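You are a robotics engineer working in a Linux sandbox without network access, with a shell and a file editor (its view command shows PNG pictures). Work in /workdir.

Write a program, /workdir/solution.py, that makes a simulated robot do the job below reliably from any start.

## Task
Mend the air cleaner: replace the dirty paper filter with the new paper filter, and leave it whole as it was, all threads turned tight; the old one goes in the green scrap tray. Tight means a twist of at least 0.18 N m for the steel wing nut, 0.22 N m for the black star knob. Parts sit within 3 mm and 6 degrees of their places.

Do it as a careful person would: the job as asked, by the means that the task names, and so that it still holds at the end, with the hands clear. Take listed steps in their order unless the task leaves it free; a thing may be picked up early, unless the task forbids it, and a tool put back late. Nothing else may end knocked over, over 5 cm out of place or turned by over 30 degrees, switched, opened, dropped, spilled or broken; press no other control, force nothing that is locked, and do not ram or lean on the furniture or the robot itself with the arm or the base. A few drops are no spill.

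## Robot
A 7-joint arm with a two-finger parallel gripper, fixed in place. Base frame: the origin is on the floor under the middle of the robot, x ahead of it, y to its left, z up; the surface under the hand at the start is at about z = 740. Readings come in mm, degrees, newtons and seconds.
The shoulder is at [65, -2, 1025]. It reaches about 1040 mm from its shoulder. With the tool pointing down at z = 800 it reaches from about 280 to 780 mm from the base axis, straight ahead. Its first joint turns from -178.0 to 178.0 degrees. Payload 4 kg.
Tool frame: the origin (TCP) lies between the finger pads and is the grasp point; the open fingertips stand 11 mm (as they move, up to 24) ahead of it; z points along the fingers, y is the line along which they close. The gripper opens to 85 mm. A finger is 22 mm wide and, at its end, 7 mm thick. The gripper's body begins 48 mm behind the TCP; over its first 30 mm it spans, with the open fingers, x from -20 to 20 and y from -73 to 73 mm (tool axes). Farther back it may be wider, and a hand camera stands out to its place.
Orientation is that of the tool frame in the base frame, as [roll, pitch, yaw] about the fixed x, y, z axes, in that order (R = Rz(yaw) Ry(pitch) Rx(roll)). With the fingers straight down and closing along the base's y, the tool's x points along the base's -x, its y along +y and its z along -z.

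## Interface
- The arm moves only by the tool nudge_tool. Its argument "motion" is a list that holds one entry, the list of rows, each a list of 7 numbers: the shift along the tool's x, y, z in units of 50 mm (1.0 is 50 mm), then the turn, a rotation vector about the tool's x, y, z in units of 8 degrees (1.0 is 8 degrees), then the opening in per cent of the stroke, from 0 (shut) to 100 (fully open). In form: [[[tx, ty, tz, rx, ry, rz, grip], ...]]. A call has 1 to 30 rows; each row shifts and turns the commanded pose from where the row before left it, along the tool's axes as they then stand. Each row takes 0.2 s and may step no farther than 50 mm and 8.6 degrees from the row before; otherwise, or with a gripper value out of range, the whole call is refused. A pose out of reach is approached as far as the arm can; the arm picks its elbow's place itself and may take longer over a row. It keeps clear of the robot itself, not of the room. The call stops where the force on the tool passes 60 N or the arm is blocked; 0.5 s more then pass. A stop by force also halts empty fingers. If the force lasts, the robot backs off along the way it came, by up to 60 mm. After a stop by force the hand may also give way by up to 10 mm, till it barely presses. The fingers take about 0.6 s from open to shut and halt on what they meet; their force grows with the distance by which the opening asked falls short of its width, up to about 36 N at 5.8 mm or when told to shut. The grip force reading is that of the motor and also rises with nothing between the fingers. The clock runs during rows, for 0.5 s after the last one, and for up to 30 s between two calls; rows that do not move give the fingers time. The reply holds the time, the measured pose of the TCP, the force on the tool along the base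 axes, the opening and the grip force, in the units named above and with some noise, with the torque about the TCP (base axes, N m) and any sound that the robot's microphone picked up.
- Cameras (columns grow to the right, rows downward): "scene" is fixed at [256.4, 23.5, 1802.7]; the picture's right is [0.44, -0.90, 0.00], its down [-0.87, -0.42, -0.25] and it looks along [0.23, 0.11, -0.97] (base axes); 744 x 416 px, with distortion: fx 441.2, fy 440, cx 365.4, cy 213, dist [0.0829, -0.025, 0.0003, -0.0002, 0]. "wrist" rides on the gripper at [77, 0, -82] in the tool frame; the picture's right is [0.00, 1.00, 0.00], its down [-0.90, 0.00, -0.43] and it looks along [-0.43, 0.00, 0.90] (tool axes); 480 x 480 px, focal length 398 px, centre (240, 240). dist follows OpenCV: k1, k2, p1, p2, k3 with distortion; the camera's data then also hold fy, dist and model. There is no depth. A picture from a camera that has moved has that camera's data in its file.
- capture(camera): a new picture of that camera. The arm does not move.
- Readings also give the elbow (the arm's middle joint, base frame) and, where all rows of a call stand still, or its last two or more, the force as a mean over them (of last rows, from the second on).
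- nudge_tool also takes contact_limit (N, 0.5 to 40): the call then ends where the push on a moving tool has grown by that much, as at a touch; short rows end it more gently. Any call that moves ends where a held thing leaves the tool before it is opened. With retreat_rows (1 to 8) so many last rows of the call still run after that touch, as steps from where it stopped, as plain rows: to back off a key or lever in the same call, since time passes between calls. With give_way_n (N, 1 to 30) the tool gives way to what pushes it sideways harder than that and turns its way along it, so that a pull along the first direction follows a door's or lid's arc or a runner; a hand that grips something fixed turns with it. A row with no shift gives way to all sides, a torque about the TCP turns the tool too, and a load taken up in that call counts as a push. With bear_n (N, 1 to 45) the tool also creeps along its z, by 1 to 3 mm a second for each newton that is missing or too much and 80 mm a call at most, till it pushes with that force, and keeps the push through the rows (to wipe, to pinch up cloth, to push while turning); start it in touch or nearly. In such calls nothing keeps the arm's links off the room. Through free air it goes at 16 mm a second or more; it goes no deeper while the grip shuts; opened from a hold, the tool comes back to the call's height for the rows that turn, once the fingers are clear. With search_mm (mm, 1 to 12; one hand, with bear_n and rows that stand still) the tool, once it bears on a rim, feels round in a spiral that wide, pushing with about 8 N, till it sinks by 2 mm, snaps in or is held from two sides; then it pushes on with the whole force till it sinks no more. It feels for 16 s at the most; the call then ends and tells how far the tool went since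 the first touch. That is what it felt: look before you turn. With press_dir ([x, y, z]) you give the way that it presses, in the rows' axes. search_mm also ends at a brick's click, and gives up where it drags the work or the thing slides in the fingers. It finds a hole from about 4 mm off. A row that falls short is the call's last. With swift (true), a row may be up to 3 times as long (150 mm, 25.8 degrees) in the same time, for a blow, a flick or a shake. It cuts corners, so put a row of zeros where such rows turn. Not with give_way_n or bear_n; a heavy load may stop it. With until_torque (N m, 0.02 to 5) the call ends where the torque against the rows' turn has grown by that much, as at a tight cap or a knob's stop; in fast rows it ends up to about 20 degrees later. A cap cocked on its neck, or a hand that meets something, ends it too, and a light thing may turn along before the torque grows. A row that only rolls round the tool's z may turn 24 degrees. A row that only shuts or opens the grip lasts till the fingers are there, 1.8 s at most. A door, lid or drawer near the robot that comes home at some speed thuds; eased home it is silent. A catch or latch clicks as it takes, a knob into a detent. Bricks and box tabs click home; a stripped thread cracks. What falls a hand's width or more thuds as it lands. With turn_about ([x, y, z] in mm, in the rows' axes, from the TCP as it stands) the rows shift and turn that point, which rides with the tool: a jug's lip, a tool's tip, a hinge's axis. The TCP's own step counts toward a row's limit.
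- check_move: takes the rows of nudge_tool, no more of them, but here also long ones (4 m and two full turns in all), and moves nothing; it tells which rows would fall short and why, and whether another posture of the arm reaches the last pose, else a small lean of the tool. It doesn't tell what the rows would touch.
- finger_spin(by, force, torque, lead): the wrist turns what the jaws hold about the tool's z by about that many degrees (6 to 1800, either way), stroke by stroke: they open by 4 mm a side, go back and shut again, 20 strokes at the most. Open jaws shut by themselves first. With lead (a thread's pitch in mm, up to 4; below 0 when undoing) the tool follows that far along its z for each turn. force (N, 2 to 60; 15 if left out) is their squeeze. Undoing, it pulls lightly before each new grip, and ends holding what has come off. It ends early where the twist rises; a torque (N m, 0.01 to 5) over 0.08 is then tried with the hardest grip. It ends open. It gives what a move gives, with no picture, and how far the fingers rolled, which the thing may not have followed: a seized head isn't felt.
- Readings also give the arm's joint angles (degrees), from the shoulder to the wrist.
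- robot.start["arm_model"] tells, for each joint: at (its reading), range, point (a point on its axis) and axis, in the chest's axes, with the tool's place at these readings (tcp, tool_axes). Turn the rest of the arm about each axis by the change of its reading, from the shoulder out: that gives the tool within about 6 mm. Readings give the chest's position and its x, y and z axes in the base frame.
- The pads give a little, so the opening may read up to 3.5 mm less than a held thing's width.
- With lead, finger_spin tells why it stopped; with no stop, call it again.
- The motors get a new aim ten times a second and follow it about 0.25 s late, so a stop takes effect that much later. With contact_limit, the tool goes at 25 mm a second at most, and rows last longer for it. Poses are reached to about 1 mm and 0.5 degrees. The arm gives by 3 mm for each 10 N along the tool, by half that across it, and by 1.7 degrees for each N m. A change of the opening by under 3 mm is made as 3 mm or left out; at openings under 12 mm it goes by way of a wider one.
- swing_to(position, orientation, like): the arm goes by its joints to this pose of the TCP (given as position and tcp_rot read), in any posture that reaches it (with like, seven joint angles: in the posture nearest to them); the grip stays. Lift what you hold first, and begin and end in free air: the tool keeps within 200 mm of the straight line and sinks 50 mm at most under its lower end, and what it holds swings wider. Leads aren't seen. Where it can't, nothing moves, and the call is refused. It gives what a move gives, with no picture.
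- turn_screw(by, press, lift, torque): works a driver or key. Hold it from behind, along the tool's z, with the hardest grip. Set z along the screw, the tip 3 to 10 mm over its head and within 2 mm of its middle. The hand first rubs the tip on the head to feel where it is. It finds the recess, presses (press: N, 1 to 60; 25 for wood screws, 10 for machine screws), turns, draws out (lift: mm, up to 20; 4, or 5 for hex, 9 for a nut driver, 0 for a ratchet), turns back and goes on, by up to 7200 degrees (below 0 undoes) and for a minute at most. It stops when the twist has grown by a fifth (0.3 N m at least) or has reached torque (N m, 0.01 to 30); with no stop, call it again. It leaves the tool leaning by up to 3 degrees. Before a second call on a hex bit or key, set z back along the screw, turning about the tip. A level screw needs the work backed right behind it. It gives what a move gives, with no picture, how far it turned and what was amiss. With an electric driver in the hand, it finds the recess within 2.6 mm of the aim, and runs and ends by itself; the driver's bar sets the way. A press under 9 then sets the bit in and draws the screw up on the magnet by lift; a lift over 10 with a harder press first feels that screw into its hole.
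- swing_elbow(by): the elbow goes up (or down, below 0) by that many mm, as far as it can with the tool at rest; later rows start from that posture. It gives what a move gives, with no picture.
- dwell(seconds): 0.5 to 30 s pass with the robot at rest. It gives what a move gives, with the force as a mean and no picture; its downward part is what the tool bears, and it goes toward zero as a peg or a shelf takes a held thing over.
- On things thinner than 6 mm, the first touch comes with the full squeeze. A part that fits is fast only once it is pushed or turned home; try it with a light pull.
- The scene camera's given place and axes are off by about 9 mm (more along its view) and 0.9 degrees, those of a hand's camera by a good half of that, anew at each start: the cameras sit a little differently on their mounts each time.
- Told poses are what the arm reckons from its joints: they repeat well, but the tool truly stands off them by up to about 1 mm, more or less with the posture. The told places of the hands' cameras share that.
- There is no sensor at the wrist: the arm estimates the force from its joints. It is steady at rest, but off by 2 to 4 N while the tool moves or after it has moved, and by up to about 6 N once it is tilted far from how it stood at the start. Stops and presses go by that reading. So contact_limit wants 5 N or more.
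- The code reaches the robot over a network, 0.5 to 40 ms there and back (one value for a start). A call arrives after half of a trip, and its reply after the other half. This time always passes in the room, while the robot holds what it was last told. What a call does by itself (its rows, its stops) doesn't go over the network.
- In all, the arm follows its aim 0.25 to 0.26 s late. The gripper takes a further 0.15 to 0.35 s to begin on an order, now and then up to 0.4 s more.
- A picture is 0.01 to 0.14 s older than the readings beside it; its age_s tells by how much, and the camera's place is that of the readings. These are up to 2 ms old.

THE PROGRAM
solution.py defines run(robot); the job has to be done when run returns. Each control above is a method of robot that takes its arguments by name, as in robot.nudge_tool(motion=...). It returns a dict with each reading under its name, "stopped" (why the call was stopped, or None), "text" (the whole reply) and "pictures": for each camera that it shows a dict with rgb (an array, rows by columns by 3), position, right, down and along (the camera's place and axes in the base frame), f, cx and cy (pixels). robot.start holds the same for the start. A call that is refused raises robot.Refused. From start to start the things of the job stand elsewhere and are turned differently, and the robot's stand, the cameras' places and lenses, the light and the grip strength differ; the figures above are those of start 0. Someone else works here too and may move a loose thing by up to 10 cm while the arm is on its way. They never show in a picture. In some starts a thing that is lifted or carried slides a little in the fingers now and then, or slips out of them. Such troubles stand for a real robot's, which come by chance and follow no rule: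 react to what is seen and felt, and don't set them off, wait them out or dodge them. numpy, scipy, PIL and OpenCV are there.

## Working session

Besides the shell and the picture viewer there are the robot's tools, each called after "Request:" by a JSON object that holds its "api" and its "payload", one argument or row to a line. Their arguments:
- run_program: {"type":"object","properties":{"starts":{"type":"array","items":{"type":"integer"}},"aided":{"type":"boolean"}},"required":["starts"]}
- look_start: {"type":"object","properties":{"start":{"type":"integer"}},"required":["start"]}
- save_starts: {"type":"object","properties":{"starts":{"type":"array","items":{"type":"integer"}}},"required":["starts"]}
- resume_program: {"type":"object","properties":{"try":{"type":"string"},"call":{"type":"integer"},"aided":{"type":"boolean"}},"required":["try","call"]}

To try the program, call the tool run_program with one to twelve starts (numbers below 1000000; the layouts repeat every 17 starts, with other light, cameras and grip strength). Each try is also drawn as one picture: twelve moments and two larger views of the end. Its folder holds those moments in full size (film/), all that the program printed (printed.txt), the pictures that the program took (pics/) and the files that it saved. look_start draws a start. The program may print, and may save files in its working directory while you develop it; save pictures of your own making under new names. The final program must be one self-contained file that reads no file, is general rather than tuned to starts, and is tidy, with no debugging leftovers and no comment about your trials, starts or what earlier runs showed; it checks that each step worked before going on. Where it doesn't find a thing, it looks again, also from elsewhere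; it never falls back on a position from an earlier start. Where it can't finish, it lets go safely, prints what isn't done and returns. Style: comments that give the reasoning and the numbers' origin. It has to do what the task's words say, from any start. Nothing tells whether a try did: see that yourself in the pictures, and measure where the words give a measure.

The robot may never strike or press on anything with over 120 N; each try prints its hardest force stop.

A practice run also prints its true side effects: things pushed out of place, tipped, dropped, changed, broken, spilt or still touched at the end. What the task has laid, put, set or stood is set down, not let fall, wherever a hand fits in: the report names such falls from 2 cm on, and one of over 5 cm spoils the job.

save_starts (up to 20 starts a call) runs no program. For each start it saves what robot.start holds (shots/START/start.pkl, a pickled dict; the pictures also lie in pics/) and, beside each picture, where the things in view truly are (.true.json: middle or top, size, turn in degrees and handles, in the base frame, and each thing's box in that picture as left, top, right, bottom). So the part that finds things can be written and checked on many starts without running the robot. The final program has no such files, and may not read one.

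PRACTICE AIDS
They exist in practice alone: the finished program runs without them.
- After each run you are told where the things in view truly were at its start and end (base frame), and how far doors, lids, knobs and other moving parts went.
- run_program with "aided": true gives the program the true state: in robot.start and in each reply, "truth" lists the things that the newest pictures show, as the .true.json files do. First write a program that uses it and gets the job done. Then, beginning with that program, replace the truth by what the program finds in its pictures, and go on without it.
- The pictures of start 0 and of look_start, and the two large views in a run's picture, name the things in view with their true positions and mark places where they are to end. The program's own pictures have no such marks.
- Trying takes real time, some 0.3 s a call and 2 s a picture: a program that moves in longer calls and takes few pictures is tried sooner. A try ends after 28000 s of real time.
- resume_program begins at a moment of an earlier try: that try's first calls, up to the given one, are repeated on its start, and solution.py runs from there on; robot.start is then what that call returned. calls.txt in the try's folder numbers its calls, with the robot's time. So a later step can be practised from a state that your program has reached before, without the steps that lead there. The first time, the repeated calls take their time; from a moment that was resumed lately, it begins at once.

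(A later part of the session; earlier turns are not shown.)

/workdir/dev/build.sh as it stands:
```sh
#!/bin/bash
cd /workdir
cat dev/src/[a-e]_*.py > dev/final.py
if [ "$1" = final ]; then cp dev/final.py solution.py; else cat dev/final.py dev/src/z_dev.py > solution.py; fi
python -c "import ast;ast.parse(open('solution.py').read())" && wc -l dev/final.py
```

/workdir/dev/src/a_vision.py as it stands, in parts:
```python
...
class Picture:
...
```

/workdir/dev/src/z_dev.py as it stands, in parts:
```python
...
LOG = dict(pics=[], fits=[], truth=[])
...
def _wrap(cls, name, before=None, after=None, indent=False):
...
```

```bash
cd /workdir && cat dev/src/e_job.py
```

```text
# ---------------------------------------------------------------- the job

@dataclass
class Grasp:
    """How a part sits in the hand: its foot in the tool frame, its yaw against the hand's,
    and the hand's pitch at which it is upright."""
    part: Part
    offset: np.ndarray
    turn: float
    pitch: float


class Job:
    # Radius and bearing of the TCP for the overview pictures, 400 mm over the bench. The first
    # three cover the space ahead of the robot, the others are for things not found there.
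    LOOKOUTS = [(585, 12), (585, -20), (585, 44), (420, 35), (420, -10), (700, 25), (700, -5),
                (560, 72), (560, -50)]
    DOWNWARD = -25.0            # the pitch at which the camera looks straight down
    NOMINAL_BENCH = 740.0       # from the robot's description; measured by touch later

    def __init__(self, robot):
        self.robot = robot
        self.arm = Arm(robot)
        self.camera = Camera()
        self.bench = Bench(self.NOMINAL_BENCH)
        self.grasp = None
        self.yaws = {}          # of the parts on the stud

    def look(self):
        self.arm.reading = self.robot.capture(camera="wrist")
        return Picture(self.arm.reading, self.camera)

    # ---- getting about

    def travel_height(self):
        """The TCP height at which the fingers, or what they hold, pass over the cleaner."""
        hanging = -self.grasp.offset[2] if self.grasp else 0
        return self.bench.height + max(220, STUD_TOP + 9 + hanging)

    def travel(self, place, yaw, pitch=0.0):
        height = self.travel_height()
        if self.arm.position[2] < height - 1:
            self.arm.go(self.arm.at_height(height), stride=25)
        self.arm.go([*place[:2], height], yaw, pitch, stride=25 if self.grasp else 40)

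    def lookout(self, radius, direction):
        position = np.array([*polar(radius, direction), self.bench.height + 400])
        if self.arm.position[2] < self.travel_height() - 1:
            self.arm.go(self.arm.at_height(self.travel_height()))
        self.arm.go(position, self.arm.easy_yaw(position), self.DOWNWARD)
        return self.look()

    def choose_hand(self, part, position, yaws, pitches, liked):
        """The yaw and pitch with which the hand gets to a position with the most room."""
        obstacles, easy, choices = self.bench.obstacles(part), self.arm.easy_yaw(position), []
        obstacles = obstacles[np.linalg.norm(obstacles[:, :2] - position[:2], axis=1) < 300]
        obstacles = np.vstack([obstacles, self.bench.things()[:1]])
        above = np.array([*position[:2], self.bench.height + STUD_TOP + 10 + part.hold])
        for yaw in (nearest(yaw, 360, easy) for yaw in yaws):
            for pitch in pitches:
                axes = tool_axes(yaw, pitch)
                if abs(yaw - easy) < 135 and self.arm.reaches(above, axes) and self.arm.reaches(position, axes):
                    gap = self.bench.clearance(obstacles, position, axes, part.opening)
                    choices.append((min(gap, 20) - 0.03 * abs(yaw - liked) - 0.4 * abs(pitch), yaw, pitch))
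        if not choices:
            raise GiveUp(f"the place for the {part.name} is out of reach")
        return max(choices)[1:]

    # ---- finding things

    def survey(self):
        """Find the cleaner, the new filter and the tray, and map the bare bench."""
        arm, bench = self.arm, self.bench
        arm.grip(85)
        radius, direction = self.LOOKOUTS[0]
        arm.unfold(np.array([*polar(radius - 100, direction), bench.height + 400]), 0.0)
        pictures = [self.lookout(*place) for place in self.LOOKOUTS[:3]]
        # Wood fills most of these pictures, so their commonest chroma is the wood's.
        chroma = np.vstack([p.chroma[~p.covered][::23] for p in pictures])
        wood = np.median(chroma, 0)
        for _ in range(10):
            wood = chroma[np.linalg.norm(chroma - wood, axis=1) < 0.1].mean(0)
        self.camera.wood = wood
        bench.stud = self.spot(CLEANER, "air cleaner", pictures)
        for part in (NEW, TRAY):
            bench.loose[part] = self.spot(part.shape, part.name, pictures)
        for picture in pictures:
            bench.note(picture)

    def spot(self, shape, name, pictures):
        """Find a shape standing on the bench in overview pictures, taking more as needed."""
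        def best_in(picture):
            below = np.array([*picture.eye[:2], self.bench.height])
            return picture.find(shape, Pose(below), 375)

        poses = [best_in(picture) for picture in pictures]
        while max((pose.score for pose in poses), default=0) < SURE:
            if len(pictures) == len(self.LOOKOUTS):
                raise GiveUp(f"the {name} was not found")
            pictures.append(self.lookout(*self.LOOKOUTS[len(pictures)]))
            poses.append(best_in(pictures[-1]))
        return max(poses, key=lambda pose: pose.score)

    def calibrate(self):
        """Find the stud's axis and the camera's true mount together. Seen from four sides, the
        cleaner seems to wander by the mount's error; a touch on the knob fixes the height."""
        arm, bench, camera = self.arm, self.bench, self.camera
        easy = arm.easy_yaw(bench.stud.foot)
        sides = easy + np.array([135, 45, -45, -135])
        pictures = []
        for yaw in sides:
            arm.go(bench.on_stud(232), yaw, 0.0)
            pictures.append(self.look())
        seen = [p.find(CLEANER, bench.stud, 25, bench.stud.yaw + np.array([-5, 0, 5]), height=8, sideways=10)
                for p in pictures]
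        good = [(p, pose) for p, pose in zip(pictures, seen) if pose.score > 0.4]
        if len(good) < 3:
            raise GiveUp("the cleaner was not seen well enough from close by")
        # Each sighting is the true foot less the mount's shift; the last rows keep that shift small.
        rows = np.vstack([np.c_[np.eye(3), -p.told_axes] for p, _ in good] + [np.c_[np.zeros((3, 3)), 0.05 * np.eye(3)]])
        solution = np.linalg.lstsq(rows, np.concatenate([pose.foot for _, pose in good] + [np.zeros(3)]), rcond=None)[0]
        bench.stud, camera.mount[:3] = Pose(solution[:3], np.median([pose.yaw for _, pose in good])), solution[3:]
        self.adjust(pictures, height=3.0)

        arm.grip(0)
        top = bench.on_stud(KNOB.seat + KNOB.shape.height + fingertip(0))
        arm.go(top + 14 * UP)
        while not arm.feel(top - 14 * UP, stride=1.0) and arm.reading["contact_force"][2] < 3.5:
            pass
        lift = arm.tcp[2] - top[2]
        if lift < -13:
            raise GiveUp("the knob was not where it was seen")
        bench.stud = Pose(bench.stud.foot + lift * UP, bench.stud.yaw)
        camera.mount[:3] += lift * pictures[0].told_axes[2]
        arm.go(arm.at_height(arm.position[2] + 10))
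        arm.grip(85)

        camera.margin = 2.0
        for yaw in sides[::-1]:
            arm.go(bench.on_stud(KNOB.seat + KNOB.hold + 8), yaw)
            pictures.append(self.look())
        self.adjust(pictures, height=0.01)
        camera.margin, bench.height = 1.0, bench.stud.foot[2]
        for pose in bench.loose.values():
            pose.foot[2] = bench.height

    def adjust(self, pictures, height):
        """Fit the mount and the cleaner's pose to several pictures of the closed cleaner."""
        bench = self.bench
        knob = max((p.find(KNOB.shape, Pose(bench.on_stud(KNOB.seat)), 6) for p in pictures[-2:]),
                   key=lambda pose: pose.score)

        def posed(x):
            self.camera.mount, bench.stud = x[:6].copy(), Pose(x[6:9], x[9])
            shapes = [(CLEANER, bench.stud), (KNOB.shape, Pose(bench.on_stud(KNOB.seat), x[10]))]
            return [(picture, *shape) for picture in pictures for shape in shapes]

        start = [*self.camera.mount, *bench.stud.foot, bench.stud.yaw, knob.yaw]
        x = fit(posed, start, [3, 3, 3, 1, 1, 1, 5, 5, height, 3, 3], reaches=(5, 4, 3, 2, 1.5))
        self.yaws[KNOB] = x[10]
        if np.median([picture.score(shape, pose) for picture, shape, pose in posed(x)]) < SURE:
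            raise GiveUp("the camera could not be calibrated on the cleaner")

    def locate(self, part, picture):
        """Bring a loose part's pose up to date: from this picture, else from the lookouts."""
        known = self.bench.loose[part]
        pose = picture.find(part.shape, known, 8)
        if pose.score < SURE + 0.1:
            pose = max(pose, picture.find(part.shape, known, 125), key=lambda pose: pose.score)
        if pose.score < SURE:
            pose = self.spot(part.shape, part.name, [])
        self.bench.loose[part] = pose
        return pose

    # ---- holding things

    def close_on(self, part, pose, width=None):
        """Shut the fingers on a part that stands at `pose`. False if the width is wrong."""
        arm = self.arm
        arm.grip(part.squeeze)
        if abs(arm.width - (width or part.width)) > 3.0:
            arm.grip(part.opening)
            return False
        # The jaws centre the part along their closing line.
        offset = arm.tool.T @ (pose.foot - arm.tcp) * [1, 0, 1]
        self.grasp = Grasp(part, offset, pose.yaw - arm.yaw, arm.pitch)
        return True

    def let_go(self):
        self.arm.grip(self.grasp.part.opening)
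        self.grasp = None

    def held_pose(self):
        arm, grasp = self.arm, self.grasp
        return Pose(arm.tcp + arm.tool @ grasp.offset, arm.yaw + grasp.turn, (grasp.pitch - arm.pitch) * arm.tool[:, 1])

    def hand_for(self, foot, yaw):
        """The TCP position that puts the held part's foot there, upright."""
        return foot - tool_axes(yaw, self.grasp.pitch) @ self.grasp.offset

    def inspect(self):
        """Look at the part in the hand."""
        picture, expected = self.look(), self.held_pose()
        seen = picture.refine(self.grasp.part.shape, expected, height=2.0, lean=3.0, sideways=2.0)
        return seen

    def pick(self, part):
        """Take a loose part from the bench."""
        arm, bench = self.arm, self.bench
        arm.grip(part.opening)
        for _ in range(6):
            pose = bench.loose[part]
            period = part.shape.period or 15
            liked = arm.easy_yaw(pose.foot)
            yaw, pitch = self.choose_hand(part, pose.foot + part.hold * UP, pose.yaw + part.across + np.arange(0, 360, period),
                                          (0, -8, -16, -24, -32), liked)
            self.travel(pose.foot, yaw, pitch)
            if apart(self.locate(part, self.look()).foot, pose.foot) > 12:
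                continue
            pose = bench.loose[part]
            yaw = nearest(pose.yaw + part.across, period, yaw) if part.shape.period else yaw
            arm.go(pose.foot + (part.shape.height + 45) * UP, yaw)
            if apart(self.locate(part, self.look()).foot, pose.foot) > 5:
                continue
            pose = bench.loose[part]
            yaw = nearest(pose.yaw + part.across, period, yaw) if part.shape.period else yaw
            arm.go(pose.foot + (part.shape.height + 32) * UP, yaw)
            if not self.sink(pose.foot + part.hold * UP):
                continue
            pose = self.look().find(part.shape, pose, 5, [pose.yaw])
            if pose.score < SURE or apart(pose.foot, arm.tcp) > 2.5:
                continue
            if self.close_on(part, pose):
                del bench.loose[part]
                self.inspect()
                return
        raise GiveUp(f"the {part.name} could not be picked up")

    def sink(self, position):
        """Lower the open fingers round a part. The force reading jumps now and then,
        so a stop counts only if the force is still there at rest."""
        for _ in range(4):
            if self.arm.feel(position, stride=3.0, force=7.0):
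                return True
            if self.arm.reading["contact_force"][2] > 5:
                break
        return False

    def set_down(self, foot, yaw):
        """Stand the held part on the bench or in the tray."""
        arm, part = self.arm, self.grasp.part
        self.travel(self.hand_for(foot, yaw), yaw, self.grasp.pitch)
        self.inspect()
        target = self.hand_for(foot, yaw)
        arm.go(target + 12 * UP, stride=25)
        self.inspect()
        arm.feel(target - (0.5 if part is FOAM else 2.0) * UP, stride=1.0)
        arm.move(arm.at_height(max(arm.position[2], arm.tcp[2])))
        pose = Pose(np.array([*self.held_pose().foot[:2], foot[2]]), arm.yaw + self.grasp.turn)
        self.let_go()
        arm.go(arm.at_height(foot[2] + part.shape.height + 45), stride=15)
        self.bench.loose[part] = pose
        self.locate(part, self.look())

    def park(self):
        part = self.grasp.part
        spot = self.bench.free_spot(part, self.arm.shoulder)
        easy = self.arm.easy_yaw(spot)
        yaw, _ = self.choose_hand(part, spot + part.hold * UP, easy + np.arange(0, 360, 15), [self.grasp.pitch], easy)
        self.set_down(spot, yaw)

    # ---- work at the stud

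    def look_at_stack(self, part, height=None):
        """Hover over the stud and fit the part there."""
        arm, bench = self.arm, self.bench
        place = bench.on_stud(max(part.seat + part.hold + 35, STUD_TOP + 30))
        if apart(arm.position, place) > 5:
            self.travel(place, arm.easy_yaw(place))
        arm.go(place, pitch=0.0)
        expected = Pose(bench.on_stud(height or part.seat), self.yaws.get(part, 0.0))
        return self.look().find(part.shape, expected, 2, sideways=0.5, height=1.0)

    def take_off(self, part):
        """Grip a part on the stud and lift it clear."""
        arm, bench = self.arm, self.bench
        arm.grip(part.opening)
        pose = self.look_at_stack(part)
        if pose.score < SURE:
            raise GiveUp(f"the {part.name} was not seen on the stud")
        arm.go(bench.on_stud(part.seat + part.shape.height + 32))
        if not self.sink(bench.on_stud(part.seat + part.hold)):
            raise GiveUp(f"the fingers did not get round the {part.name}")
        pose = self.look().refine(part.shape, Pose(bench.on_stud(part.seat)), sideways=1.0)
        if not self.close_on(part, pose):
            raise GiveUp(f"the {part.name} could not be gripped")
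        self.inspect()
        self.slide(STUD_TOP + 6)
        self.inspect()

    def slide(self, height):
        """Move the held part along the stud till its foot is at a height. Where its hole catches
        on the stud's tip or collar, back off and try a little to the side. Gives the height reached."""
        arm, bench = self.arm, self.bench
        shifts = [np.zeros(2)] * 2 + [polar(r, a) for r in (0.6, 1.2, 1.9) for a in (0, 180, 90, 270, 45, 225, 135, 315)]
        for shift in shifts:
            target = self.hand_for(bench.on_stud(height) + [*shift, 0], arm.yaw)
            arm.move([*target[:2], arm.position[2]])
            way = np.sign(target[2] - arm.position[2])
            if arm.feel(target - 0.0 * UP) or abs(arm.tcp[2] - target[2]) < 3.5:
                return True
            arm.move(arm.position - 3.5 * way * UP)
        return False

    def put_on(self, part, rest=None):
        """Fetch a part and lower it over the stud."""
        arm, bench = self.arm, self.bench
        self.pick(part)
        easy = arm.easy_yaw(bench.stud.foot)
        yaw = easy + 155 if part.pitch else nearest(-self.grasp.turn, 360, easy) if part is COVER else easy
        self.travel(self.hand_for(bench.stud.foot, yaw), yaw, self.grasp.pitch)
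        self.inspect()
        if not self.slide((rest or part.seat) - 1.5):
            raise GiveUp(f"the {part.name} did not go over the stud")
        self.inspect()
        if part.pitch:
            return
        arm.move(arm.at_height(max(arm.position[2], arm.tcp[2])))
        self.let_go()
        pose = self.look_at_stack(part)
        if pose.score < SURE or abs(pose.foot[2] - bench.height - part.seat) > 2:
            raise GiveUp(f"the {part.name} is not seated")

    # ---- threads

    def is_caught(self):
        """Pull on the gripped nut or knob by 2.5 mm, about 8 N. If the thread holds it,
        the arm gives instead of rising."""
        arm = self.arm
        low, before = arm.position, arm.tcp[2]
        arm.move(low + 2.5 * UP, stride=1.25)
        caught = arm.tcp[2] - before < 1.4
        arm.move(low) if caught else None
        return caught

    def regrip(self, part, pose, start, firm):
        """With the fingers open round a nut or knob, turn them to a yaw near `start` that suits
        it, and shut them. Gives the part's pose."""
        arm = self.arm
        offset = 0 if firm else part.across
        for _ in range(3):
            arm.roll(nearest(pose.yaw + offset, part.shape.period, start))
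            seen = self.look().find(part.shape, pose, 1, pose.yaw + np.arange(-30, 31, 6), sideways=0.15, height=1.0)
            if seen.score > SURE - 0.1:
                pose = Pose(self.bench.on_stud(seen.foot[2] - self.bench.height), seen.yaw)
            yaw = nearest(pose.yaw + offset, part.shape.period, arm.yaw)
            target = pose.foot + part.hold * UP
            if abs(yaw - arm.yaw) > 3 or np.linalg.norm(target - arm.position) > 0.6:
                arm.move(target, yaw)
            if self.close_on(part, pose, part.firm if firm else None):
                return pose
        raise GiveUp(f"the {part.name} could not be gripped")

    def unscrew(self, part):
        arm, bench = self.arm, self.bench
        arm.grip(part.opening)
        pose = self.look_at_stack(part)
        if pose.score < SURE - 0.1:
            raise GiveUp(f"the {part.name} was not seen on the stud")
        pose = Pose(bench.on_stud(part.seat), pose.yaw)
        easy = arm.easy_yaw(pose.foot)
        arm.roll(nearest(pose.yaw, part.shape.period, easy - 45))
        if not self.sink(pose.foot + part.hold * UP):
            raise GiveUp(f"the fingers did not get round the {part.name}")
        self.regrip(part, pose, arm.yaw, firm=True)
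        arm.roll(arm.yaw + 90, sweep=5)
        for _ in range(24):
            pose = Pose(bench.on_stud(self.held_pose().foot[2] - bench.height), self.held_pose().yaw)
            self.let_go()
            self.regrip(part, pose, easy - part.stroke / 2, firm=False)
            arm.roll(min(arm.yaw + part.stroke, easy + 160))
            arm.move(arm.position + part.pitch * part.stroke / 360 * UP)
            if not self.is_caught():
                self.inspect()
                self.slide(STUD_TOP + 6)
                self.inspect()
                return
        raise GiveUp(f"the {part.name} did not come off")

    def screw_on(self, part, rest):
        arm, bench = self.arm, self.bench
        self.put_on(part, rest)
        easy = arm.easy_yaw(bench.stud.foot)
        for _ in range(4):
            arm.move(arm.at_height(arm.tcp[2] - 1.2))
            arm.roll(easy - 155, sweep=8)
            arm.move(arm.at_height(arm.tcp[2]))
            if self.is_caught():
                break
            arm.move(arm.position - 2.5 * UP)
            pose = Pose(bench.on_stud(self.held_pose().foot[2] - bench.height), self.held_pose().yaw)
            self.let_go()
            self.regrip(part, pose, easy + 155 - part.shape.period / 2, firm=False)
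        else:
            raise GiveUp(f"the {part.name} did not take its thread")
        for _ in range(24):
            pose = Pose(bench.on_stud(self.held_pose().foot[2] - bench.height), self.held_pose().yaw)
            self.let_go()
            self.regrip(part, pose, easy + part.stroke / 2 - 20, firm=True)
            end = max(arm.yaw - part.stroke, easy - 160)
            while not arm.roll(end, sweep=8, until_torque=0.3):
                twists = []
                while arm.yaw > end - 15:
                    arm.roll(arm.yaw - 3)
                    twists.append(arm.reading["wrist_torque"][2])
                    if len(twists) >= 3 and np.mean(twists[-3:]) > 0.55:
                        self.let_go()
                        self.look_at_stack(part)
                        return
                    if len(twists) >= 3 and np.mean(twists[-3:]) < 0.2:
                        break
                if arm.yaw <= end + 1:
                    break
        raise GiveUp(f"the {part.name} did not get tight")

    def scrap(self):
        tray = self.bench.loose[TRAY]
        yaw = self.arm.easy_yaw(tray.foot)
        self.set_down(tray.foot + TRAY_FLOOR * UP, yaw)

    def mend(self):
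        self.survey()
        self.calibrate()
        self.unscrew(KNOB)
        self.park()
        self.take_off(COVER)
        self.park()
        self.unscrew(NUT)
        self.park()
        for part in (RETAINER, FOAM):
            self.take_off(part)
            self.park()
        self.travel(self.bench.loose[TRAY].foot, self.arm.easy_yaw(self.bench.loose[TRAY].foot))
        self.locate(TRAY, self.look())
        self.take_off(DIRTY)
        self.scrap()
        for part in (NEW, FOAM, RETAINER):
            self.put_on(part)
        self.screw_on(NUT, 128)
        self.put_on(COVER)
        self.screw_on(KNOB, 160.4)
        self.lookout(*self.LOOKOUTS[0])


def run(robot):
    job = Job(robot)
    try:
        job.mend()
    except GiveUp as reason:
        print("Not done:", reason)
```

```bash
cd /workdir && cat dev/src/z_dev.py dev/t_vis.py; ls runs shots dev; nproc; free -g
```

```text
# ======== development logging (not part of the final program)
import pickle, traceback, functools, time as _time
LOG = dict(pics=[], fits=[], truth=[])
_depth = [0]
def _f(v, n=1): return np.round(np.asarray(v, float), n).tolist()
def _say(*a): print('  ' * _depth[0] + ' '.join(str(x) for x in a))
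def _name(shape):
    for k, v in globals().items():
        if isinstance(v, Part) and v.shape is shape: return k
    return 'CLEANER'
_TRUTH = dict(KNOB='knob', COVER='cover', NUT='wing nut', RETAINER='retainer', FOAM='foam', DIRTY='dirty', NEW='new paper', TRAY='green scrap')
def _truth(p, name):
    for t in getattr(p, 'truth', None) or []:
        if _TRUTH.get(name, '?') in t['name'] and 'centre' in t: return 'T %s z%s y%s t%s' % (t['centre'][:2], t['foot_top_z'][0], t['yaw'], t['tilt'])
    return ''
def _wrap(cls, name, before=None, after=None, indent=False):
    f = getattr(cls, name)
    @functools.wraps(f)
    def g(self, *a, **k):
        if before: before(self, *a, **k)
        _depth[0] += indent
        try: r = f(self, *a, **k)
        finally: _depth[0] -= indent
        if after: after(self, r, *a, **k)
        return r
    setattr(cls, name, g)
def _arg(a): return a.name if isinstance(a, Part) else _f(a) if isinstance(a, (np.ndarray, float)) else '' if isinstance(a, (Pose, Picture, list, Shape)) else a
for _n in [n for n, v in vars(Job).items() if callable(v) and n not in ('__init__', 'look', 'travel_height', 'travel', 'held_pose', 'hand_for', 'mend', 'lookout', 'let_go') and not isinstance(v, staticmethod)]:
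    _wrap(Job, _n, lambda s, *a, _n=_n, **k: _say('>', _n, *[_arg(x) for x in a], 't=%.0f' % s.arm.reading['clock']),
          lambda s, r, *a, _n=_n, **k: _say('<', _n, r if isinstance(r, (bool, np.bool_)) else _f(r, 2)) if isinstance(r, (bool, np.bool_, tuple, float)) else None, True)
def _looked(job, p):
    p.n = len(LOG['pics']); r = job.arm.reading; p.truth = r.get('truth'); LOG['job'] = job
    LOG['pics'].append({**{k: v for k, v in r.items() if k not in ('pictures', 'text')}, 'cam': {k: v for k, v in r['pictures']['wrist'].items() if k != 'rgb'},
                        'mount': job.camera.mount.copy(), 'margin': job.camera.margin,
                        'grasp': job.grasp and (_name(job.grasp.part.shape), job.grasp.offset.copy(), job.grasp.turn, job.grasp.pitch)})
_wrap(Job, 'look', after=_looked)
_in = [0]
def _fitted(kind):
    def after(p, r, shape, around, *a, **k):
        if kind == 'find': _in[0] -= 1
        if _in[0]: return
        nm = _name(shape); d = p.tool.T @ (r.foot - around.foot)
        LOG['fits'].append((p.n, kind, nm, (around.foot.copy(), around.yaw, np.array(around.tilt)), a, k, (r.foot.copy(), r.yaw, np.array(r.tilt), r.score), p.camera.mount.copy()))
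        _say('#%d' % p.n, kind, nm, _f(r.foot), 'yaw %.1f' % r.yaw, 'dtool', _f(d, 2), 'dyaw %.1f lean %.1f' % (r.yaw - around.yaw, np.array(r.tilt) @ p.tool[:, 1]), 'S %.2f' % r.score, _truth(p, nm))
    return after
_wrap(Picture, 'find', lambda *a, **k: _in.__setitem__(0, _in[0] + 1), _fitted('find'))
_wrap(Picture, 'refine', after=_fitted('refine'))
def _moved(arm, r, poses, **k):
    x = arm.reading; e = Rotation.from_matrix(arm.tool @ arm.axes.T).as_rotvec(degrees=True)
    snd = [l for l in x['text'].split('\n') if 'sound' in l.lower() or 'hear' in l.lower()]
    _say('. %s y%.1f p%.0f' % (x['position'], arm.yaw, arm.pitch), 'e', _f(arm.tcp - arm.position), '%.1f' % e[2], 'F', x['contact_force'], 'Tz', x['wrist_torque'][2], 'w', x['gripper_width'], x['gripper_force'], 'j7 %.0f' % x['joint angles'][6],
         'n%d' % len(poses), *[f'{a[:2]}={b}' for a, b in k.items()], ('STOP ' + x['stopped'][8:70]) if x['stopped'] else '', *snd)
_wrap(Arm, 'follow', after=_moved)
_wrap(Arm, 'unfold', after=lambda s, *a: _say('unfolded', s.reading['joint angles'], s.reading['clock'], s.reading['stopped']))
_wrap(Job, 'adjust', after=lambda s, *a, **k: _say('mount', _f(s.camera.mount, 2), 'stud', _f(s.bench.stud.foot, 2), '%.1f' % s.bench.stud.yaw, 'wood', _f(s.camera.wood, 2)))
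_run = run
def run(robot):
    try: _run(robot)
    except Exception: print(traceback.format_exc())
    finally:
        job = LOG.pop('job', None)
        if job: LOG.update(wood=job.camera.wood, mount=job.camera.mount, map=(job.bench.wood, job.bench.other), stud=job.bench.stud and job.bench.stud.foot)
        pickle.dump(LOG, open('log.pkl', 'wb'))
        for _ in range(14): print(' ' * 150)
        print('END', job and job.arm.reading['clock'])
import json,time,sys
exec(open('dev/src/a_vision.py').read()+open('dev/src/b_parts.py').read())
from geo import sheet
def L(r,n,w,cam):
    f=f'runs/{r:03d}_start0/pics/{n:03d}_wrist.png'; c=json.load(open(f[:-4]+'.json')); c['rgb']=cv2.imread(f)[...,::-1].copy()
    Rc=np.array([c['right'],c['down'],c['along']]).T; M=np.array([[0,1,0],[-.9026,0,-.4305],[-.4305,0,.9026]]).T
    Rt=Rc@M.T; pt=np.array(c['position'])-Rt@np.array([76.8,0,-81.45])
    return Picture(dict(pictures=dict(wrist=c),position=pt,tcp_rot=Rotation.from_matrix(Rt).as_euler('xyz',degrees=True),gripper_width=w),cam)
def overlay(p,shape,pose,s=1.5,pad=14,label=''):
    m=cv2.resize(np.where(p.covered[...,None],p.rgb*.6+[0,0,60],p.rgb)[...,::-1].astype(np.uint8),None,fx=s,fy=s,interpolation=cv2.INTER_CUBIC)
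    pts,px,n,w=p.match(shape,pose,1.0); uv=p.project(pose.to_base(pts))
    for (u,v),k in zip(uv,w): cv2.circle(m,(int(round((u+.5)*s-.5)),int(round((v+.5)*s-.5))),1,(0,255,0) if k>0 else (255,0,255),-1)
    if len(uv)<3: uv=np.array([[0,0],[479,479]])
    lo=np.clip(uv.min(0)-pad,0,479)*s; hi=np.clip(uv.max(0)+pad,0,479)*s
    m=m[int(lo[1]):int(hi[1]),int(lo[0]):int(hi[0])][::-1,::-1].copy(); cv2.putText(m,label,(2,11),0,.4,(0,255,255),1); return m
if __name__=='__main__':
  cam=Camera(); cam.mount=np.array([-3.53,3.10,-3.36,-.17,.64,-.01]); cam.margin=1.; cam.wood=np.array([.22,-.2]); ims=[]
  for r,n,w,sh,z in[(2,26,85,CLEANER,740),(2,28,85,KNOB.shape,894),(5,84,50,KNOB.shape,740),(7,226,50,KNOB.shape,740),(7,226,50,NUT.shape,740),(10,307,62,NUT.shape,740),(6,126,85,NUT.shape,859),(6,128,85,NUT.shape,859),(7,242,50,RETAINER.shape,740),(7,229,55,RETAINER.shape,846),(8,275,85,FOAM.shape,740),(10,333,85,FOAM.shape,794),(8,278,85,DIRTY.shape,790),(10,307,62,NEW.shape,740),(6,126,85,NEW.shape,740),(10,305,62,TRAY,740),(10,305,62,DIRTY.shape,744),(5,88,50,COVER.shape,790),(6,121,85,COVER.shape,740),(7,242,50,NUT.shape,740),(10,307,62,KNOB.shape,740),(7,226,50,RETAINER.shape,740),(10,307,62,COVER.shape,740),(5,88,50,KNOB.shape,894),(7,229,55,NUT.shape,859),(2,26,85,NEW.shape,740)]:
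    p=L(r,n,w,cam); t=time.time(); q=p.find(sh,Pose(np.array([*p.tcp[:2],z])),175)
    print(r,n,type(sh).__name__,np.round(q.foot,1),'yaw %.1f score %.2f  t %.1f grain %.1f'%(q.yaw,q.score,time.time()-t,p.grain)); ims.append(overlay(p,sh,q,label='%.2f'%q.score))
  sheet(ims,'pics/d1.png',1900)
dev:
build.sh
col.py
dims.py
dims2.py
dims3.py
dims4.py
final.py
geo.py
lib0.py
lib1.py
mont.py
p.json
p2.json
src
t_vis.py
zoom.py

runs:
002_start0
003_start0
004_start0
005_start0
006_start0
007_start0
008_start0
009_start0
010_start0
011_start0
012_start0
012_start7
013_start2
013_start5
013_start7

shots:
0
1
10
11
12
13
14
15
16
2
3
4
5
6
7
8
9
2
               total        used        free      shared  buff/cache   available
Mem:               3           0           3           0           0           3
Swap:              0           0           0
```

```bash
cd /workdir && sed -i 's/(10,305,62,TRAY,740)/(10,305,62,TRAY.shape,740)/' dev/t_vis.py && python dev/t_vis.py 2>&1 | tail -30; dev/build.sh
```

```text
2 26 Cleaner [549.4 210.  740. ] yaw 0.2 score 0.93  t 1.6 grain 2.6
2 28 Knob [549.6 209.9 894. ] yaw 30.2 score 0.96  t 0.5 grain 4.1
5 84 Knob [430.4 329.9 740. ] yaw 30.4 score 0.89  t 0.5 grain 2.7
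7 226 Knob [430.7 330.1 740. ] yaw 30.0 score 0.94  t 0.6 grain 3.4
7 226 WingNut [380.5 280.9 740. ] yaw -1.5 score 0.84  t 10.1 grain 3.4
10 307 WingNut [379.8 280.9 740. ] yaw -1.7 score 0.87  t 6.6 grain 2.8
6 126 WingNut [550.1 210.  859. ] yaw 89.7 score 0.77  t 10.9 grain 2.9
6 128 WingNut [549.4 210.3 859. ] yaw 89.0 score 0.66  t 11.8 grain 5.0
7 242 Shape [449.6 430.6 740. ] yaw -0.0 score 0.95  t 0.2 grain 2.5
7 229 Shape [549.9 210.  846. ] yaw 0.0 score 0.86  t 0.3 grain 3.0
8 275 Shape [338.8 389.6 740. ] yaw 0.0 score 0.82  t 0.3 grain 2.6
10 333 Shape [549.1 209.2 794. ] yaw 0.0 score 0.88  t 0.2 grain 2.8
8 278 Shape [549.2 209.6 790. ] yaw 0.0 score 0.93  t 0.6 grain 2.9
10 307 Shape [391.6 157.7 740. ] yaw -0.0 score 0.96  t 0.2 grain 2.8
6 126 Shape [390.6 156.8 740. ] yaw -0.0 score 0.82  t 0.2 grain 2.9
10 305 Tray [433.9 -11.9 740. ] yaw 99.5 score 0.89  t 0.8 grain 2.9
10 305 Shape [434.2 -13.1 744. ] yaw 0.0 score 1.00  t 0.5 grain 2.9
5 88 Shape [549.7 209.9 790. ] yaw -0.0 score 0.88  t 0.4 grain 4.7
6 121 Shape [559.8 369.5 740. ] yaw -0.0 score 0.88  t 0.8 grain 2.6
7 242 WingNut [532.2 355.4 740. ] yaw 101.2 score 0.34  t 9.5 grain 2.5
10 307 Knob [407.1  22.4 740. ] yaw 39.6 score 0.35  t 0.4 grain 2.8
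7 226 Shape [343.6 122.  740. ] yaw 0.0 score 0.18  t 0.2 grain 3.4
10 307 Shape [405.6 174.4 740. ] yaw 0.0 score 0.15  t 0.3 grain 2.8
5 88 Knob [511.9 101.3 894. ] yaw 5.9 score 0.34  t 0.4 grain 4.7
7 229 WingNut [557.7 215.8 859. ] yaw 28.3 score 0.35  t 10.7 grain 3.0
2 26 Shape [549.3 198.2 740. ] yaw -0.0 score 0.37  t 0.2 grain 2.6
1145 dev/final.py
```

Request:
{"api": "run_program", "payload": {
  "starts": [0,2,10],
  "aided": true
}}

```text
start 0: the program ran to its end; ended at 9 s after 4 calls; force stops 0; side effects: none; picture: runs/014_start0/film.png
truly, at the start (base frame, mm): new paper filter middle [392.0, 158.0, 768.0], turned 170.0 degrees; red filter cover middle [550.0, 210.0, 842.0], turned -90.0 degrees; black star knob middle [550.0, 210.0, 904.0], turned -90.0 degrees; scrap top [435.0, -13.0, 744.0], turned -80.0 degrees
truly, at the end (base frame, mm): new paper filter middle [392.0, 158.0, 768.0], turned 170.0 degrees; red filter cover middle [550.0, 210.0, 842.0], turned -90.0 degrees; black star knob middle [550.0, 210.0, 904.0], turned -90.0 degrees; scrap top [435.0, -13.0, 744.0], turned -80.0 degrees; air cleaner leaflet middle [857.0, 192.0, 873.0], turned -89.0 degrees; green scrap tray middle [435.0, -13.0, 757.0], turned -80.0 degrees
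k()
           ~~~~~~~~~^^
  File "solution.py", line 1169, in g
    try: r = f(self, *a, **k)
             ~^^^^^^^^^^^^^^^
  File "solution.py", line 716, in look
    return Picture(self.arm.reading, self.camera)
  File "solution.py", line 261, in __init__
    self.tcp = np.array(reading["position"], float)
                        ~~~~~~~^^^^^^^^^^^^
KeyError: 'position'

                                                                                                                                                      
                                                                                                                                                      
                                                                                                                                                      
                                                                                                                                                      
                                                                                                                                                      
                                                                                                                                                      
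                                                                                                                                                      
                                                                                                                                                      
                                                                                                                                                      
                                                                                                                                                      
                                                                                                                                                      
                                                                                                                                                      
                                                                                                                                                      
                                                                                                                                                      
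END None

start 2: the program ran to its end; ended at 10 s after 4 calls; force stops 0; side effects: none; picture: runs/014_start2/film.png
truly, at the start (base frame, mm): new paper filter middle [624.0, 307.0, 768.0], turned -17.0 degrees; red filter cover middle [700.0, 210.0, 842.0], turned -90.0 degrees; black star knob middle [700.0, 210.0, 904.0], turned -90.0 degrees; scrap top [686.0, -22.0, 744.0], turned -101.0 degrees
truly, at the end (base frame, mm): new paper filter middle [624.0, 307.0, 768.0], turned -17.0 degrees; red filter cover middle [700.0, 210.0, 842.0], turned -90.0 degrees; black star knob middle [700.0, 210.0, 904.0], turned -90.0 degrees; scrap top [686.0, -22.0, 744.0], turned -101.0 degrees; green scrap tray middle [686.0, -22.0, 757.0], turned -101.0 degrees
k()
           ~~~~~~~~~^^
  File "solution.py", line 1169, in g
    try: r = f(self, *a, **k)
             ~^^^^^^^^^^^^^^^
  File "solution.py", line 716, in look
    return Picture(self.arm.reading, self.camera)
  File "solution.py", line 261, in __init__
    self.tcp = np.array(reading["position"], float)
                        ~~~~~~~^^^^^^^^^^^^
KeyError: 'position'

                                                                                                                                                      
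                                                                                                                                                      
                                                                                                                                                      
                                                                                                                                                      
                                                                                                                                                      
                                                                                                                                                      
                                                                                                                                                      
                                                                                                                                                      
                                                                                                                                                      
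                                                                                                                                                      
                                                                                                                                                      
                                                                                                                                                      
                                                                                                                                                      
                                                                                                                                                      
END None

start 10: the program ran to its end; ended at 11 s after 4 calls; force stops 0; side effects: none; picture: runs/014_start10/film.png
truly, at the start (base frame, mm): new paper filter middle [793.0, 211.0, 768.0], turned 3.0 degrees; red filter cover middle [650.0, 210.0, 842.0], turned -90.0 degrees; black star knob middle [650.0, 210.0, 904.0], turned -90.0 degrees; scrap top [723.0, 41.0, 744.0], turned -96.0 degrees
truly, at the end (base frame, mm): new paper filter middle [793.0, 211.0, 768.0], turned 3.0 degrees; red filter cover middle [650.0, 210.0, 842.0], turned -90.0 degrees; black star knob middle [650.0, 210.0, 904.0], turned -90.0 degrees; scrap top [723.0, 41.0, 744.0], turned -96.0 degrees; green scrap tray middle [723.0, 41.0, 757.0], turned -96.0 degrees
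k()
           ~~~~~~~~~^^
  File "solution.py", line 1169, in g
    try: r = f(self, *a, **k)
             ~^^^^^^^^^^^^^^^
  File "solution.py", line 716, in look
    return Picture(self.arm.reading, self.camera)
  File "solution.py", line 261, in __init__
    self.tcp = np.array(reading["position"], float)
                        ~~~~~~~^^^^^^^^^^^^
KeyError: 'position'

                                                                                                                                                      
                                                                                                                                                      
                                                                                                                                                      
                                                                                                                                                      
                                                                                                                                                      
                                                                                                                                                      
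                                                                                                                                                      
                                                                                                                                                      
                                                                                                                                                      
                                                                                                                                                      
                                                                                                                                                      
                                                                                                                                                      
                                                                                                                                                      
                                                                                                                                                      
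END None
```

```bash
cd /workdir && grep -n "capture" -B3 -A12 dev/lib1.py | head -80; ls runs/014_start0 runs/014_start0/pics; cat runs/014_start0/calls.txt; cat runs/014_start0/pics/*wrist.json | head -60
```

```text
58-        r=s.r; e=Rot.from_matrix(s.mR@s.R.T).as_rotvec(degrees=True)
59-        print(tag,'t',r['clock'],r['position'],'yaw %.1f'%s.yaw,'err',np.round(s.mp-s.p,1).tolist(),np.round(e,1).tolist(),'F',r['contact_force'],'T',r['wrist_torque'],'w',r['gripper_width'],r['gripper_force'],'j3',r['joint angles'][2],'j7',r['joint angles'][6], r.get('sound',''))
60-    def pic(s,cam='wrist'):
61:        r=s.robot.capture(camera=cam); s.last=r; return r['pictures'][cam]
62-    def tr(s,*keys):
63-        for t in s.last.get('truth',[]):
64-            if (any(k in t['name'] for k in keys) if keys else t['name'] not in('air cleaner leaflet','scrap','green scrap tray')): print('    ',t['name'],t.get('centre'),t.get('size'),t.get('yaw'),t.get('tilt'),t.get('foot_top_z'))
65-CAM=np.array([77.,0,-82]); ALONG=np.array([-0.428,0,0.904])
66-def look_pose(target,dist,R):
67-    return np.array(target,float)-R@(CAM+ALONG*dist)
runs/014_start0:
calls.txt
film
film.png
log.pkl
pics
printed.txt
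solution.py

runs/014_start0/pics:
000_scene.json
000_scene.png
000_wrist.json
000_wrist.png
005_wrist.json
005_wrist.png
1 1.3 s nudge_tool
2 7.6 s swing_to
3 8.9 s nudge_tool
4 8.9 s capture
{"position": [122.7, 318.8, 1234.2], "right": [-0.0009, 1.0, -0.0007], "down": [0.9037, 0.0012, 0.4282], "along": [0.4282, -0.0002, -0.9037], "f": 398.5, "cx": 240.0, "cy": 240.0, "age_s": 0.034}{"position": [607.0, 130.2, 1246.6], "right": [0.2336, -0.9723, -0.0013], "down": [-0.9722, -0.2336, 0.0173], "along": [-0.0172, -0.0027, -0.9999], "f": 398.5, "cx": 240.0, "cy": 240.0, "age_s": 0.038}
```

```bash
cd /workdir && python - <<'E'
import re
p='dev/src/e_job.py'; s=open(p).read()
s=s.replace('''        self.arm.reading = self.robot.capture(camera="wrist")
        return Picture(self.arm.reading, self.camera)''','''        return Picture({**self.arm.reading, **self.robot.capture(camera="wrist")}, self.camera)''')
open(p,'w').write(s)
p='dev/src/z_dev.py'; s=open(p).read()
s=s.replace('''    p.n = len(LOG['pics']); r = job.arm.reading;''','''    p.n = len(LOG['pics']); r = p.raw;''')
s=s.replace('''_wrap(Job, 'look', after=_looked)''','''_wrap(Picture, '__init__', lambda s, r, c: setattr(s, 'raw', r))
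_wrap(Job, 'look', after=_looked)''')
s=s.replace("for _ in range(14): print(' ' * 150)","print(' ' * 2000)")
open(p,'w').write(s)
E
dev/build.sh
```

```text
1144 dev/final.py
```

Request:
{"api": "run_program", "payload": {
  "starts": [0,2,10],
  "aided": true
}}

```text
start 0: the program ran to its end; ended at 2745 s after 1761 calls; force stops 0; side effects: ac new is still touched; picture: runs/015_start0/film.png
truly, at the start (base frame, mm): new paper filter middle [392.0, 158.0, 768.0], turned 170.0 degrees; red filter cover middle [550.0, 210.0, 842.0], turned -90.0 degrees; black star knob middle [550.0, 210.0, 904.0], turned -90.0 degrees; scrap top [435.0, -13.0, 744.0], turned -80.0 degrees
truly, at the end (base frame, mm): new paper filter middle [539.0, 204.0, 925.0], turned 150.0 degrees; yellow foam sleeve middle [390.0, 381.0, 766.0], turned -62.0 degrees; grey filter retainer middle [320.0, 250.0, 746.0], turned -69.0 degrees; red filter cover middle [639.0, 30.0, 792.0], turned -110.0 degrees; steel wing nut middle [500.0, 351.0, 748.0], turned -52.0 degrees; black star knob middle [420.0, 281.0, 750.0], turned 158.0 degrees; dirty paper filter middle [435.0, -10.0, 772.0], turned -113.0 degrees; scrap top [435.0, -13.0, 744.0], turned -80.0 degrees; green scrap tray middle [435.0, -13.0, 757.0], turned -80.0 degrees; air cleaner leaflet middle [857.0, 192.0, 873.0], turned -89.0 degrees
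.1 j7 -4 n1 
    . [550.3, 209.5, 957.2] y-156.8 p0 e [-0.4, 0.9, 0.0] 0.3 F [-0.9, 0.8, 1.6] Tz -0.12 w 42.9 33.5 j7 -3 n1 
    . [549.3, 209.2, 954.7] y-156.8 p0 e [-1.4, 0.6, 0.0] 0.3 F [-2.5, 0.4, 2.5] Tz 0.02 w 42.9 32.6 j7 -4 n69 co=6.0 STOP in row 5: the force on the tool changed by as much as was aske
    . [550.9, 209.9, 958.6] y-156.8 p0 e [0.2, 1.3, 0.4] 0.3 F [-1.4, 0.7, 1.6] Tz -0.15 w 42.9 33.3 j7 -4 n1 
  < slide False
Not done: the new filter did not go over the stud
                                                                                                                                                                                                                                                                                                                                                                                                                                                                                                                                                                                                                                                                                                                                                                                                                                                                                                                                                                                                                                                                                                                                                                                                                                                                                                                                                                                                                                                                                                                                                                                                                                                                                                                                                                                                                                                                                                                                                                                        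                                                                                        
END 2744.9

start 2: the program ran to its end; ended at 1541 s after 935 calls; force stops 0; side effects: none; picture: runs/015_start2/film.png
truly, at the start (base frame, mm): new paper filter middle [624.0, 307.0, 768.0], turned -17.0 degrees; red filter cover middle [700.0, 210.0, 842.0], turned -90.0 degrees; black star knob middle [700.0, 210.0, 904.0], turned -90.0 degrees; scrap top [686.0, -22.0, 744.0], turned -101.0 degrees
truly, at the end (base frame, mm): new paper filter middle [590.0, 413.0, 765.0], turned 118.0 degrees; yellow foam sleeve middle [509.0, -9.0, 766.0], turned -109.0 degrees; red filter cover middle [470.0, 281.0, 792.0], turned -74.0 degrees; steel wing nut middle [560.0, 81.0, 748.0], turned 98.0 degrees; black star knob middle [559.0, 172.0, 750.0], turned 169.0 degrees; dirty paper filter middle [687.0, -21.0, 772.0], turned -109.0 degrees; green scrap tray middle [687.0, -22.0, 757.0], turned -101.0 degrees; air cleaner leaflet middle [978.0, 106.0, 873.0], turned -105.0 degrees
29.0 j7 -1 n1 
    . [702.1, 208.1, 931.1] y-161.8 p0 e [0.1, -0.7, 0.2] 0.0 F [-1.9, 0.5, -0.1] Tz 0.0 w 0.0 28.9 j7 -0 n1 
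    . [702.2, 208.7, 927.3] y-161.8 p0 e [0.2, -0.1, 0.0] 0.0 F [-0.8, 0.6, 2.3] Tz 0.05 w 0.0 28.3 j7 -0 n51 co=6.0 STOP in row 6: the force on the tool changed by as much as was aske
    . [701.9, 208.2, 930.7] y-161.8 p0 e [-0.1, -0.6, -0.1] 0.0 F [-0.8, 1.3, 0.2] Tz 0.01 w 0.0 28.9 j7 -0 n1 
  < slide False
Not done: the new filter did not go over the stud
                                                                                                                                                                                                                                                                                                                                                                                                                                                                                                                                                                                                                                                                                                                                                                                                                                                                                                                                                                                                                                                                                                                                                                                                                                                                                                                                                                                                                                                                                                                                                                                                                                                                                                                                                                                                                                                                                                                                                                                                                                                                                
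END 1540.7

start 10: the program did not end by itself; ended at 21066 s after 12866 calls; force stops 0; side effects: ac knob is still touched; picture: runs/015_start10/film.png
truly, at the start (base frame, mm): new paper filter middle [793.0, 211.0, 768.0], turned 3.0 degrees; red filter cover middle [650.0, 210.0, 842.0], turned -90.0 degrees; black star knob middle [650.0, 210.0, 904.0], turned -90.0 degrees; scrap top [723.0, 41.0, 744.0], turned -96.0 degrees
truly, at the end (base frame, mm): new paper filter middle [793.0, 211.0, 768.0], turned 3.0 degrees; red filter cover middle [651.0, 209.0, 842.0], turned -90.0 degrees; black star knob middle [650.0, 210.0, 904.0], turned -102.0 degrees; green scrap tray middle [723.0, 41.0, 757.0], turned -96.0 degrees; air cleaner leaflet middle [985.0, 235.0, 873.0], turned -103.0 degrees
23.1 j7 -125 n17 co=6.0 STOP in row 5: the force on the tool changed by as much as was aske
  . [649.4, 209.7, 937.7] y-295.0 p0 e [-0.5, -0.5, 0.0] 0.1 F [3.2, -0.8, -0.7] Tz 0.21 w 0.0 22.7 j7 -125 n17 co=6.0 STOP in row 6: the force on the tool changed by as much as was aske
  . [649.3, 209.6, 937.7] y-295.0 p0 e [-0.6, -0.6, 0.0] 0.1 F [2.5, -0.2, 0.1] Tz 0.21 w 0.0 22.3 j7 -125 n17 co=6.0 STOP in row 6: the force on the tool changed by as much as was aske
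  . [650.0, 210.1, 937.7] y-295.0 p0 e [0.1, -0.1, 0.0] 0.1 F [2.6, -0.5, -0.5] Tz 0.2 w 0.0 22.5 j7 -126 n17 co=6.0 STOP in row 5: the force on the tool changed by as much as was aske
  . [650.0, 210.1, 937.7] y-295.0 p0 e [0.1, -0.1, 0.0] 0.1 F [2.2, -0.5, 0.9] Tz 0.2 w 0.0 23.0 j7 -126 n17 co=6.0 STOP in row 5: the force on the tool changed by as much as was aske
  . [649.8, 210.0, 937.7] y-295.0 p0 e [-0.1, -0.2, 0.0] 0.1 F [2.4, -0.5, 1.0] Tz 0.21 w 0.0 22.4 j7 -126 n17 co=6.0 STOP in row 6: the force on the tool changed by as much as was aske
  . [649.7, 210.0, 937.7] y-295.0 p0 e [-0.2, -0.2, 0.0] 0.1 F [1.4, -0.3, 1.6] Tz 0.19 w 0.0 22.6 j7 -125 n17 co=6.0 STOP in row 5: the force on the tool changed by as much as was aske
  . [649.6, 209.9, 937.7] y-295.0 p0 e [-0.3, -0.3, 0.0] 0.1 F [1.8, -0.5, 1.3] Tz 0.2 w 0.0 23.2 j7 -125 n17 co=6.0 STOP in row 5: the force on the tool changed by as much as was aske
  . [649.6, 209.8, 937.7] y-295.0 p0 e [-0.3, -0.4, 0.0] 0.1 F [2.1, -0.1, 1.0] Tz 0.18 w 0.0 22.3 j7 -125 n17 co=6.0 STOP in row 5: the force on the tool changed by as much as was aske
  . [649.4, 209.8, 937.7] y-295.0 p0 e [-0.5, -0.4, 0.0] 0.1 F [2.0, 0.0, 0.6] Tz 0.23 w 0.0 22.4 j7 -125 n17 co=6.0 STOP in row 5: the force on the tool changed by as much as was aske
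  . [649.4, 209.7, 937.7] y-295.0 p0 e [-0.5, -0.5, 0.0] 0.1 F [2.0, 0.2, 1.1] Tz 0.2 w 0.0 22.3 j7 -125 n17 co=6.0 STOP in row 6: the force on the tool changed by as much as was aske
  . [649.4, 209.7, 937.7] y-295.0 p0 e [-0.5, -0.5, 0.0] 0.1 F [2.5, 0.2, 1.3] Tz 0.19 w 0.0 22.5 j7 -125 n17 co=6.0 STOP in row 5: the force on the tool changed by as much as was aske
  . [649.3, 209.6, 937.7] y-295.0 p0 e [-0.6, -0.6, 0.0] 0.1 F [3.1, 0.0, 1.4] Tz 0.16 w 0.0 22.3 j7 -125 n17 co=6.0 STOP in row 6: the force on the tool changed by as much as was aske
  . [650.0, 210.1, 937.7] y-295.0 p0 e [0.1, -0.1, 0.0] 0.1 F [3.2, 0.1, 1.4] Tz 0.13 w 0.0 22.2 j7 -126 n17 co=6.0 STOP in row 5: the force on the tool changed by as much as was aske
```

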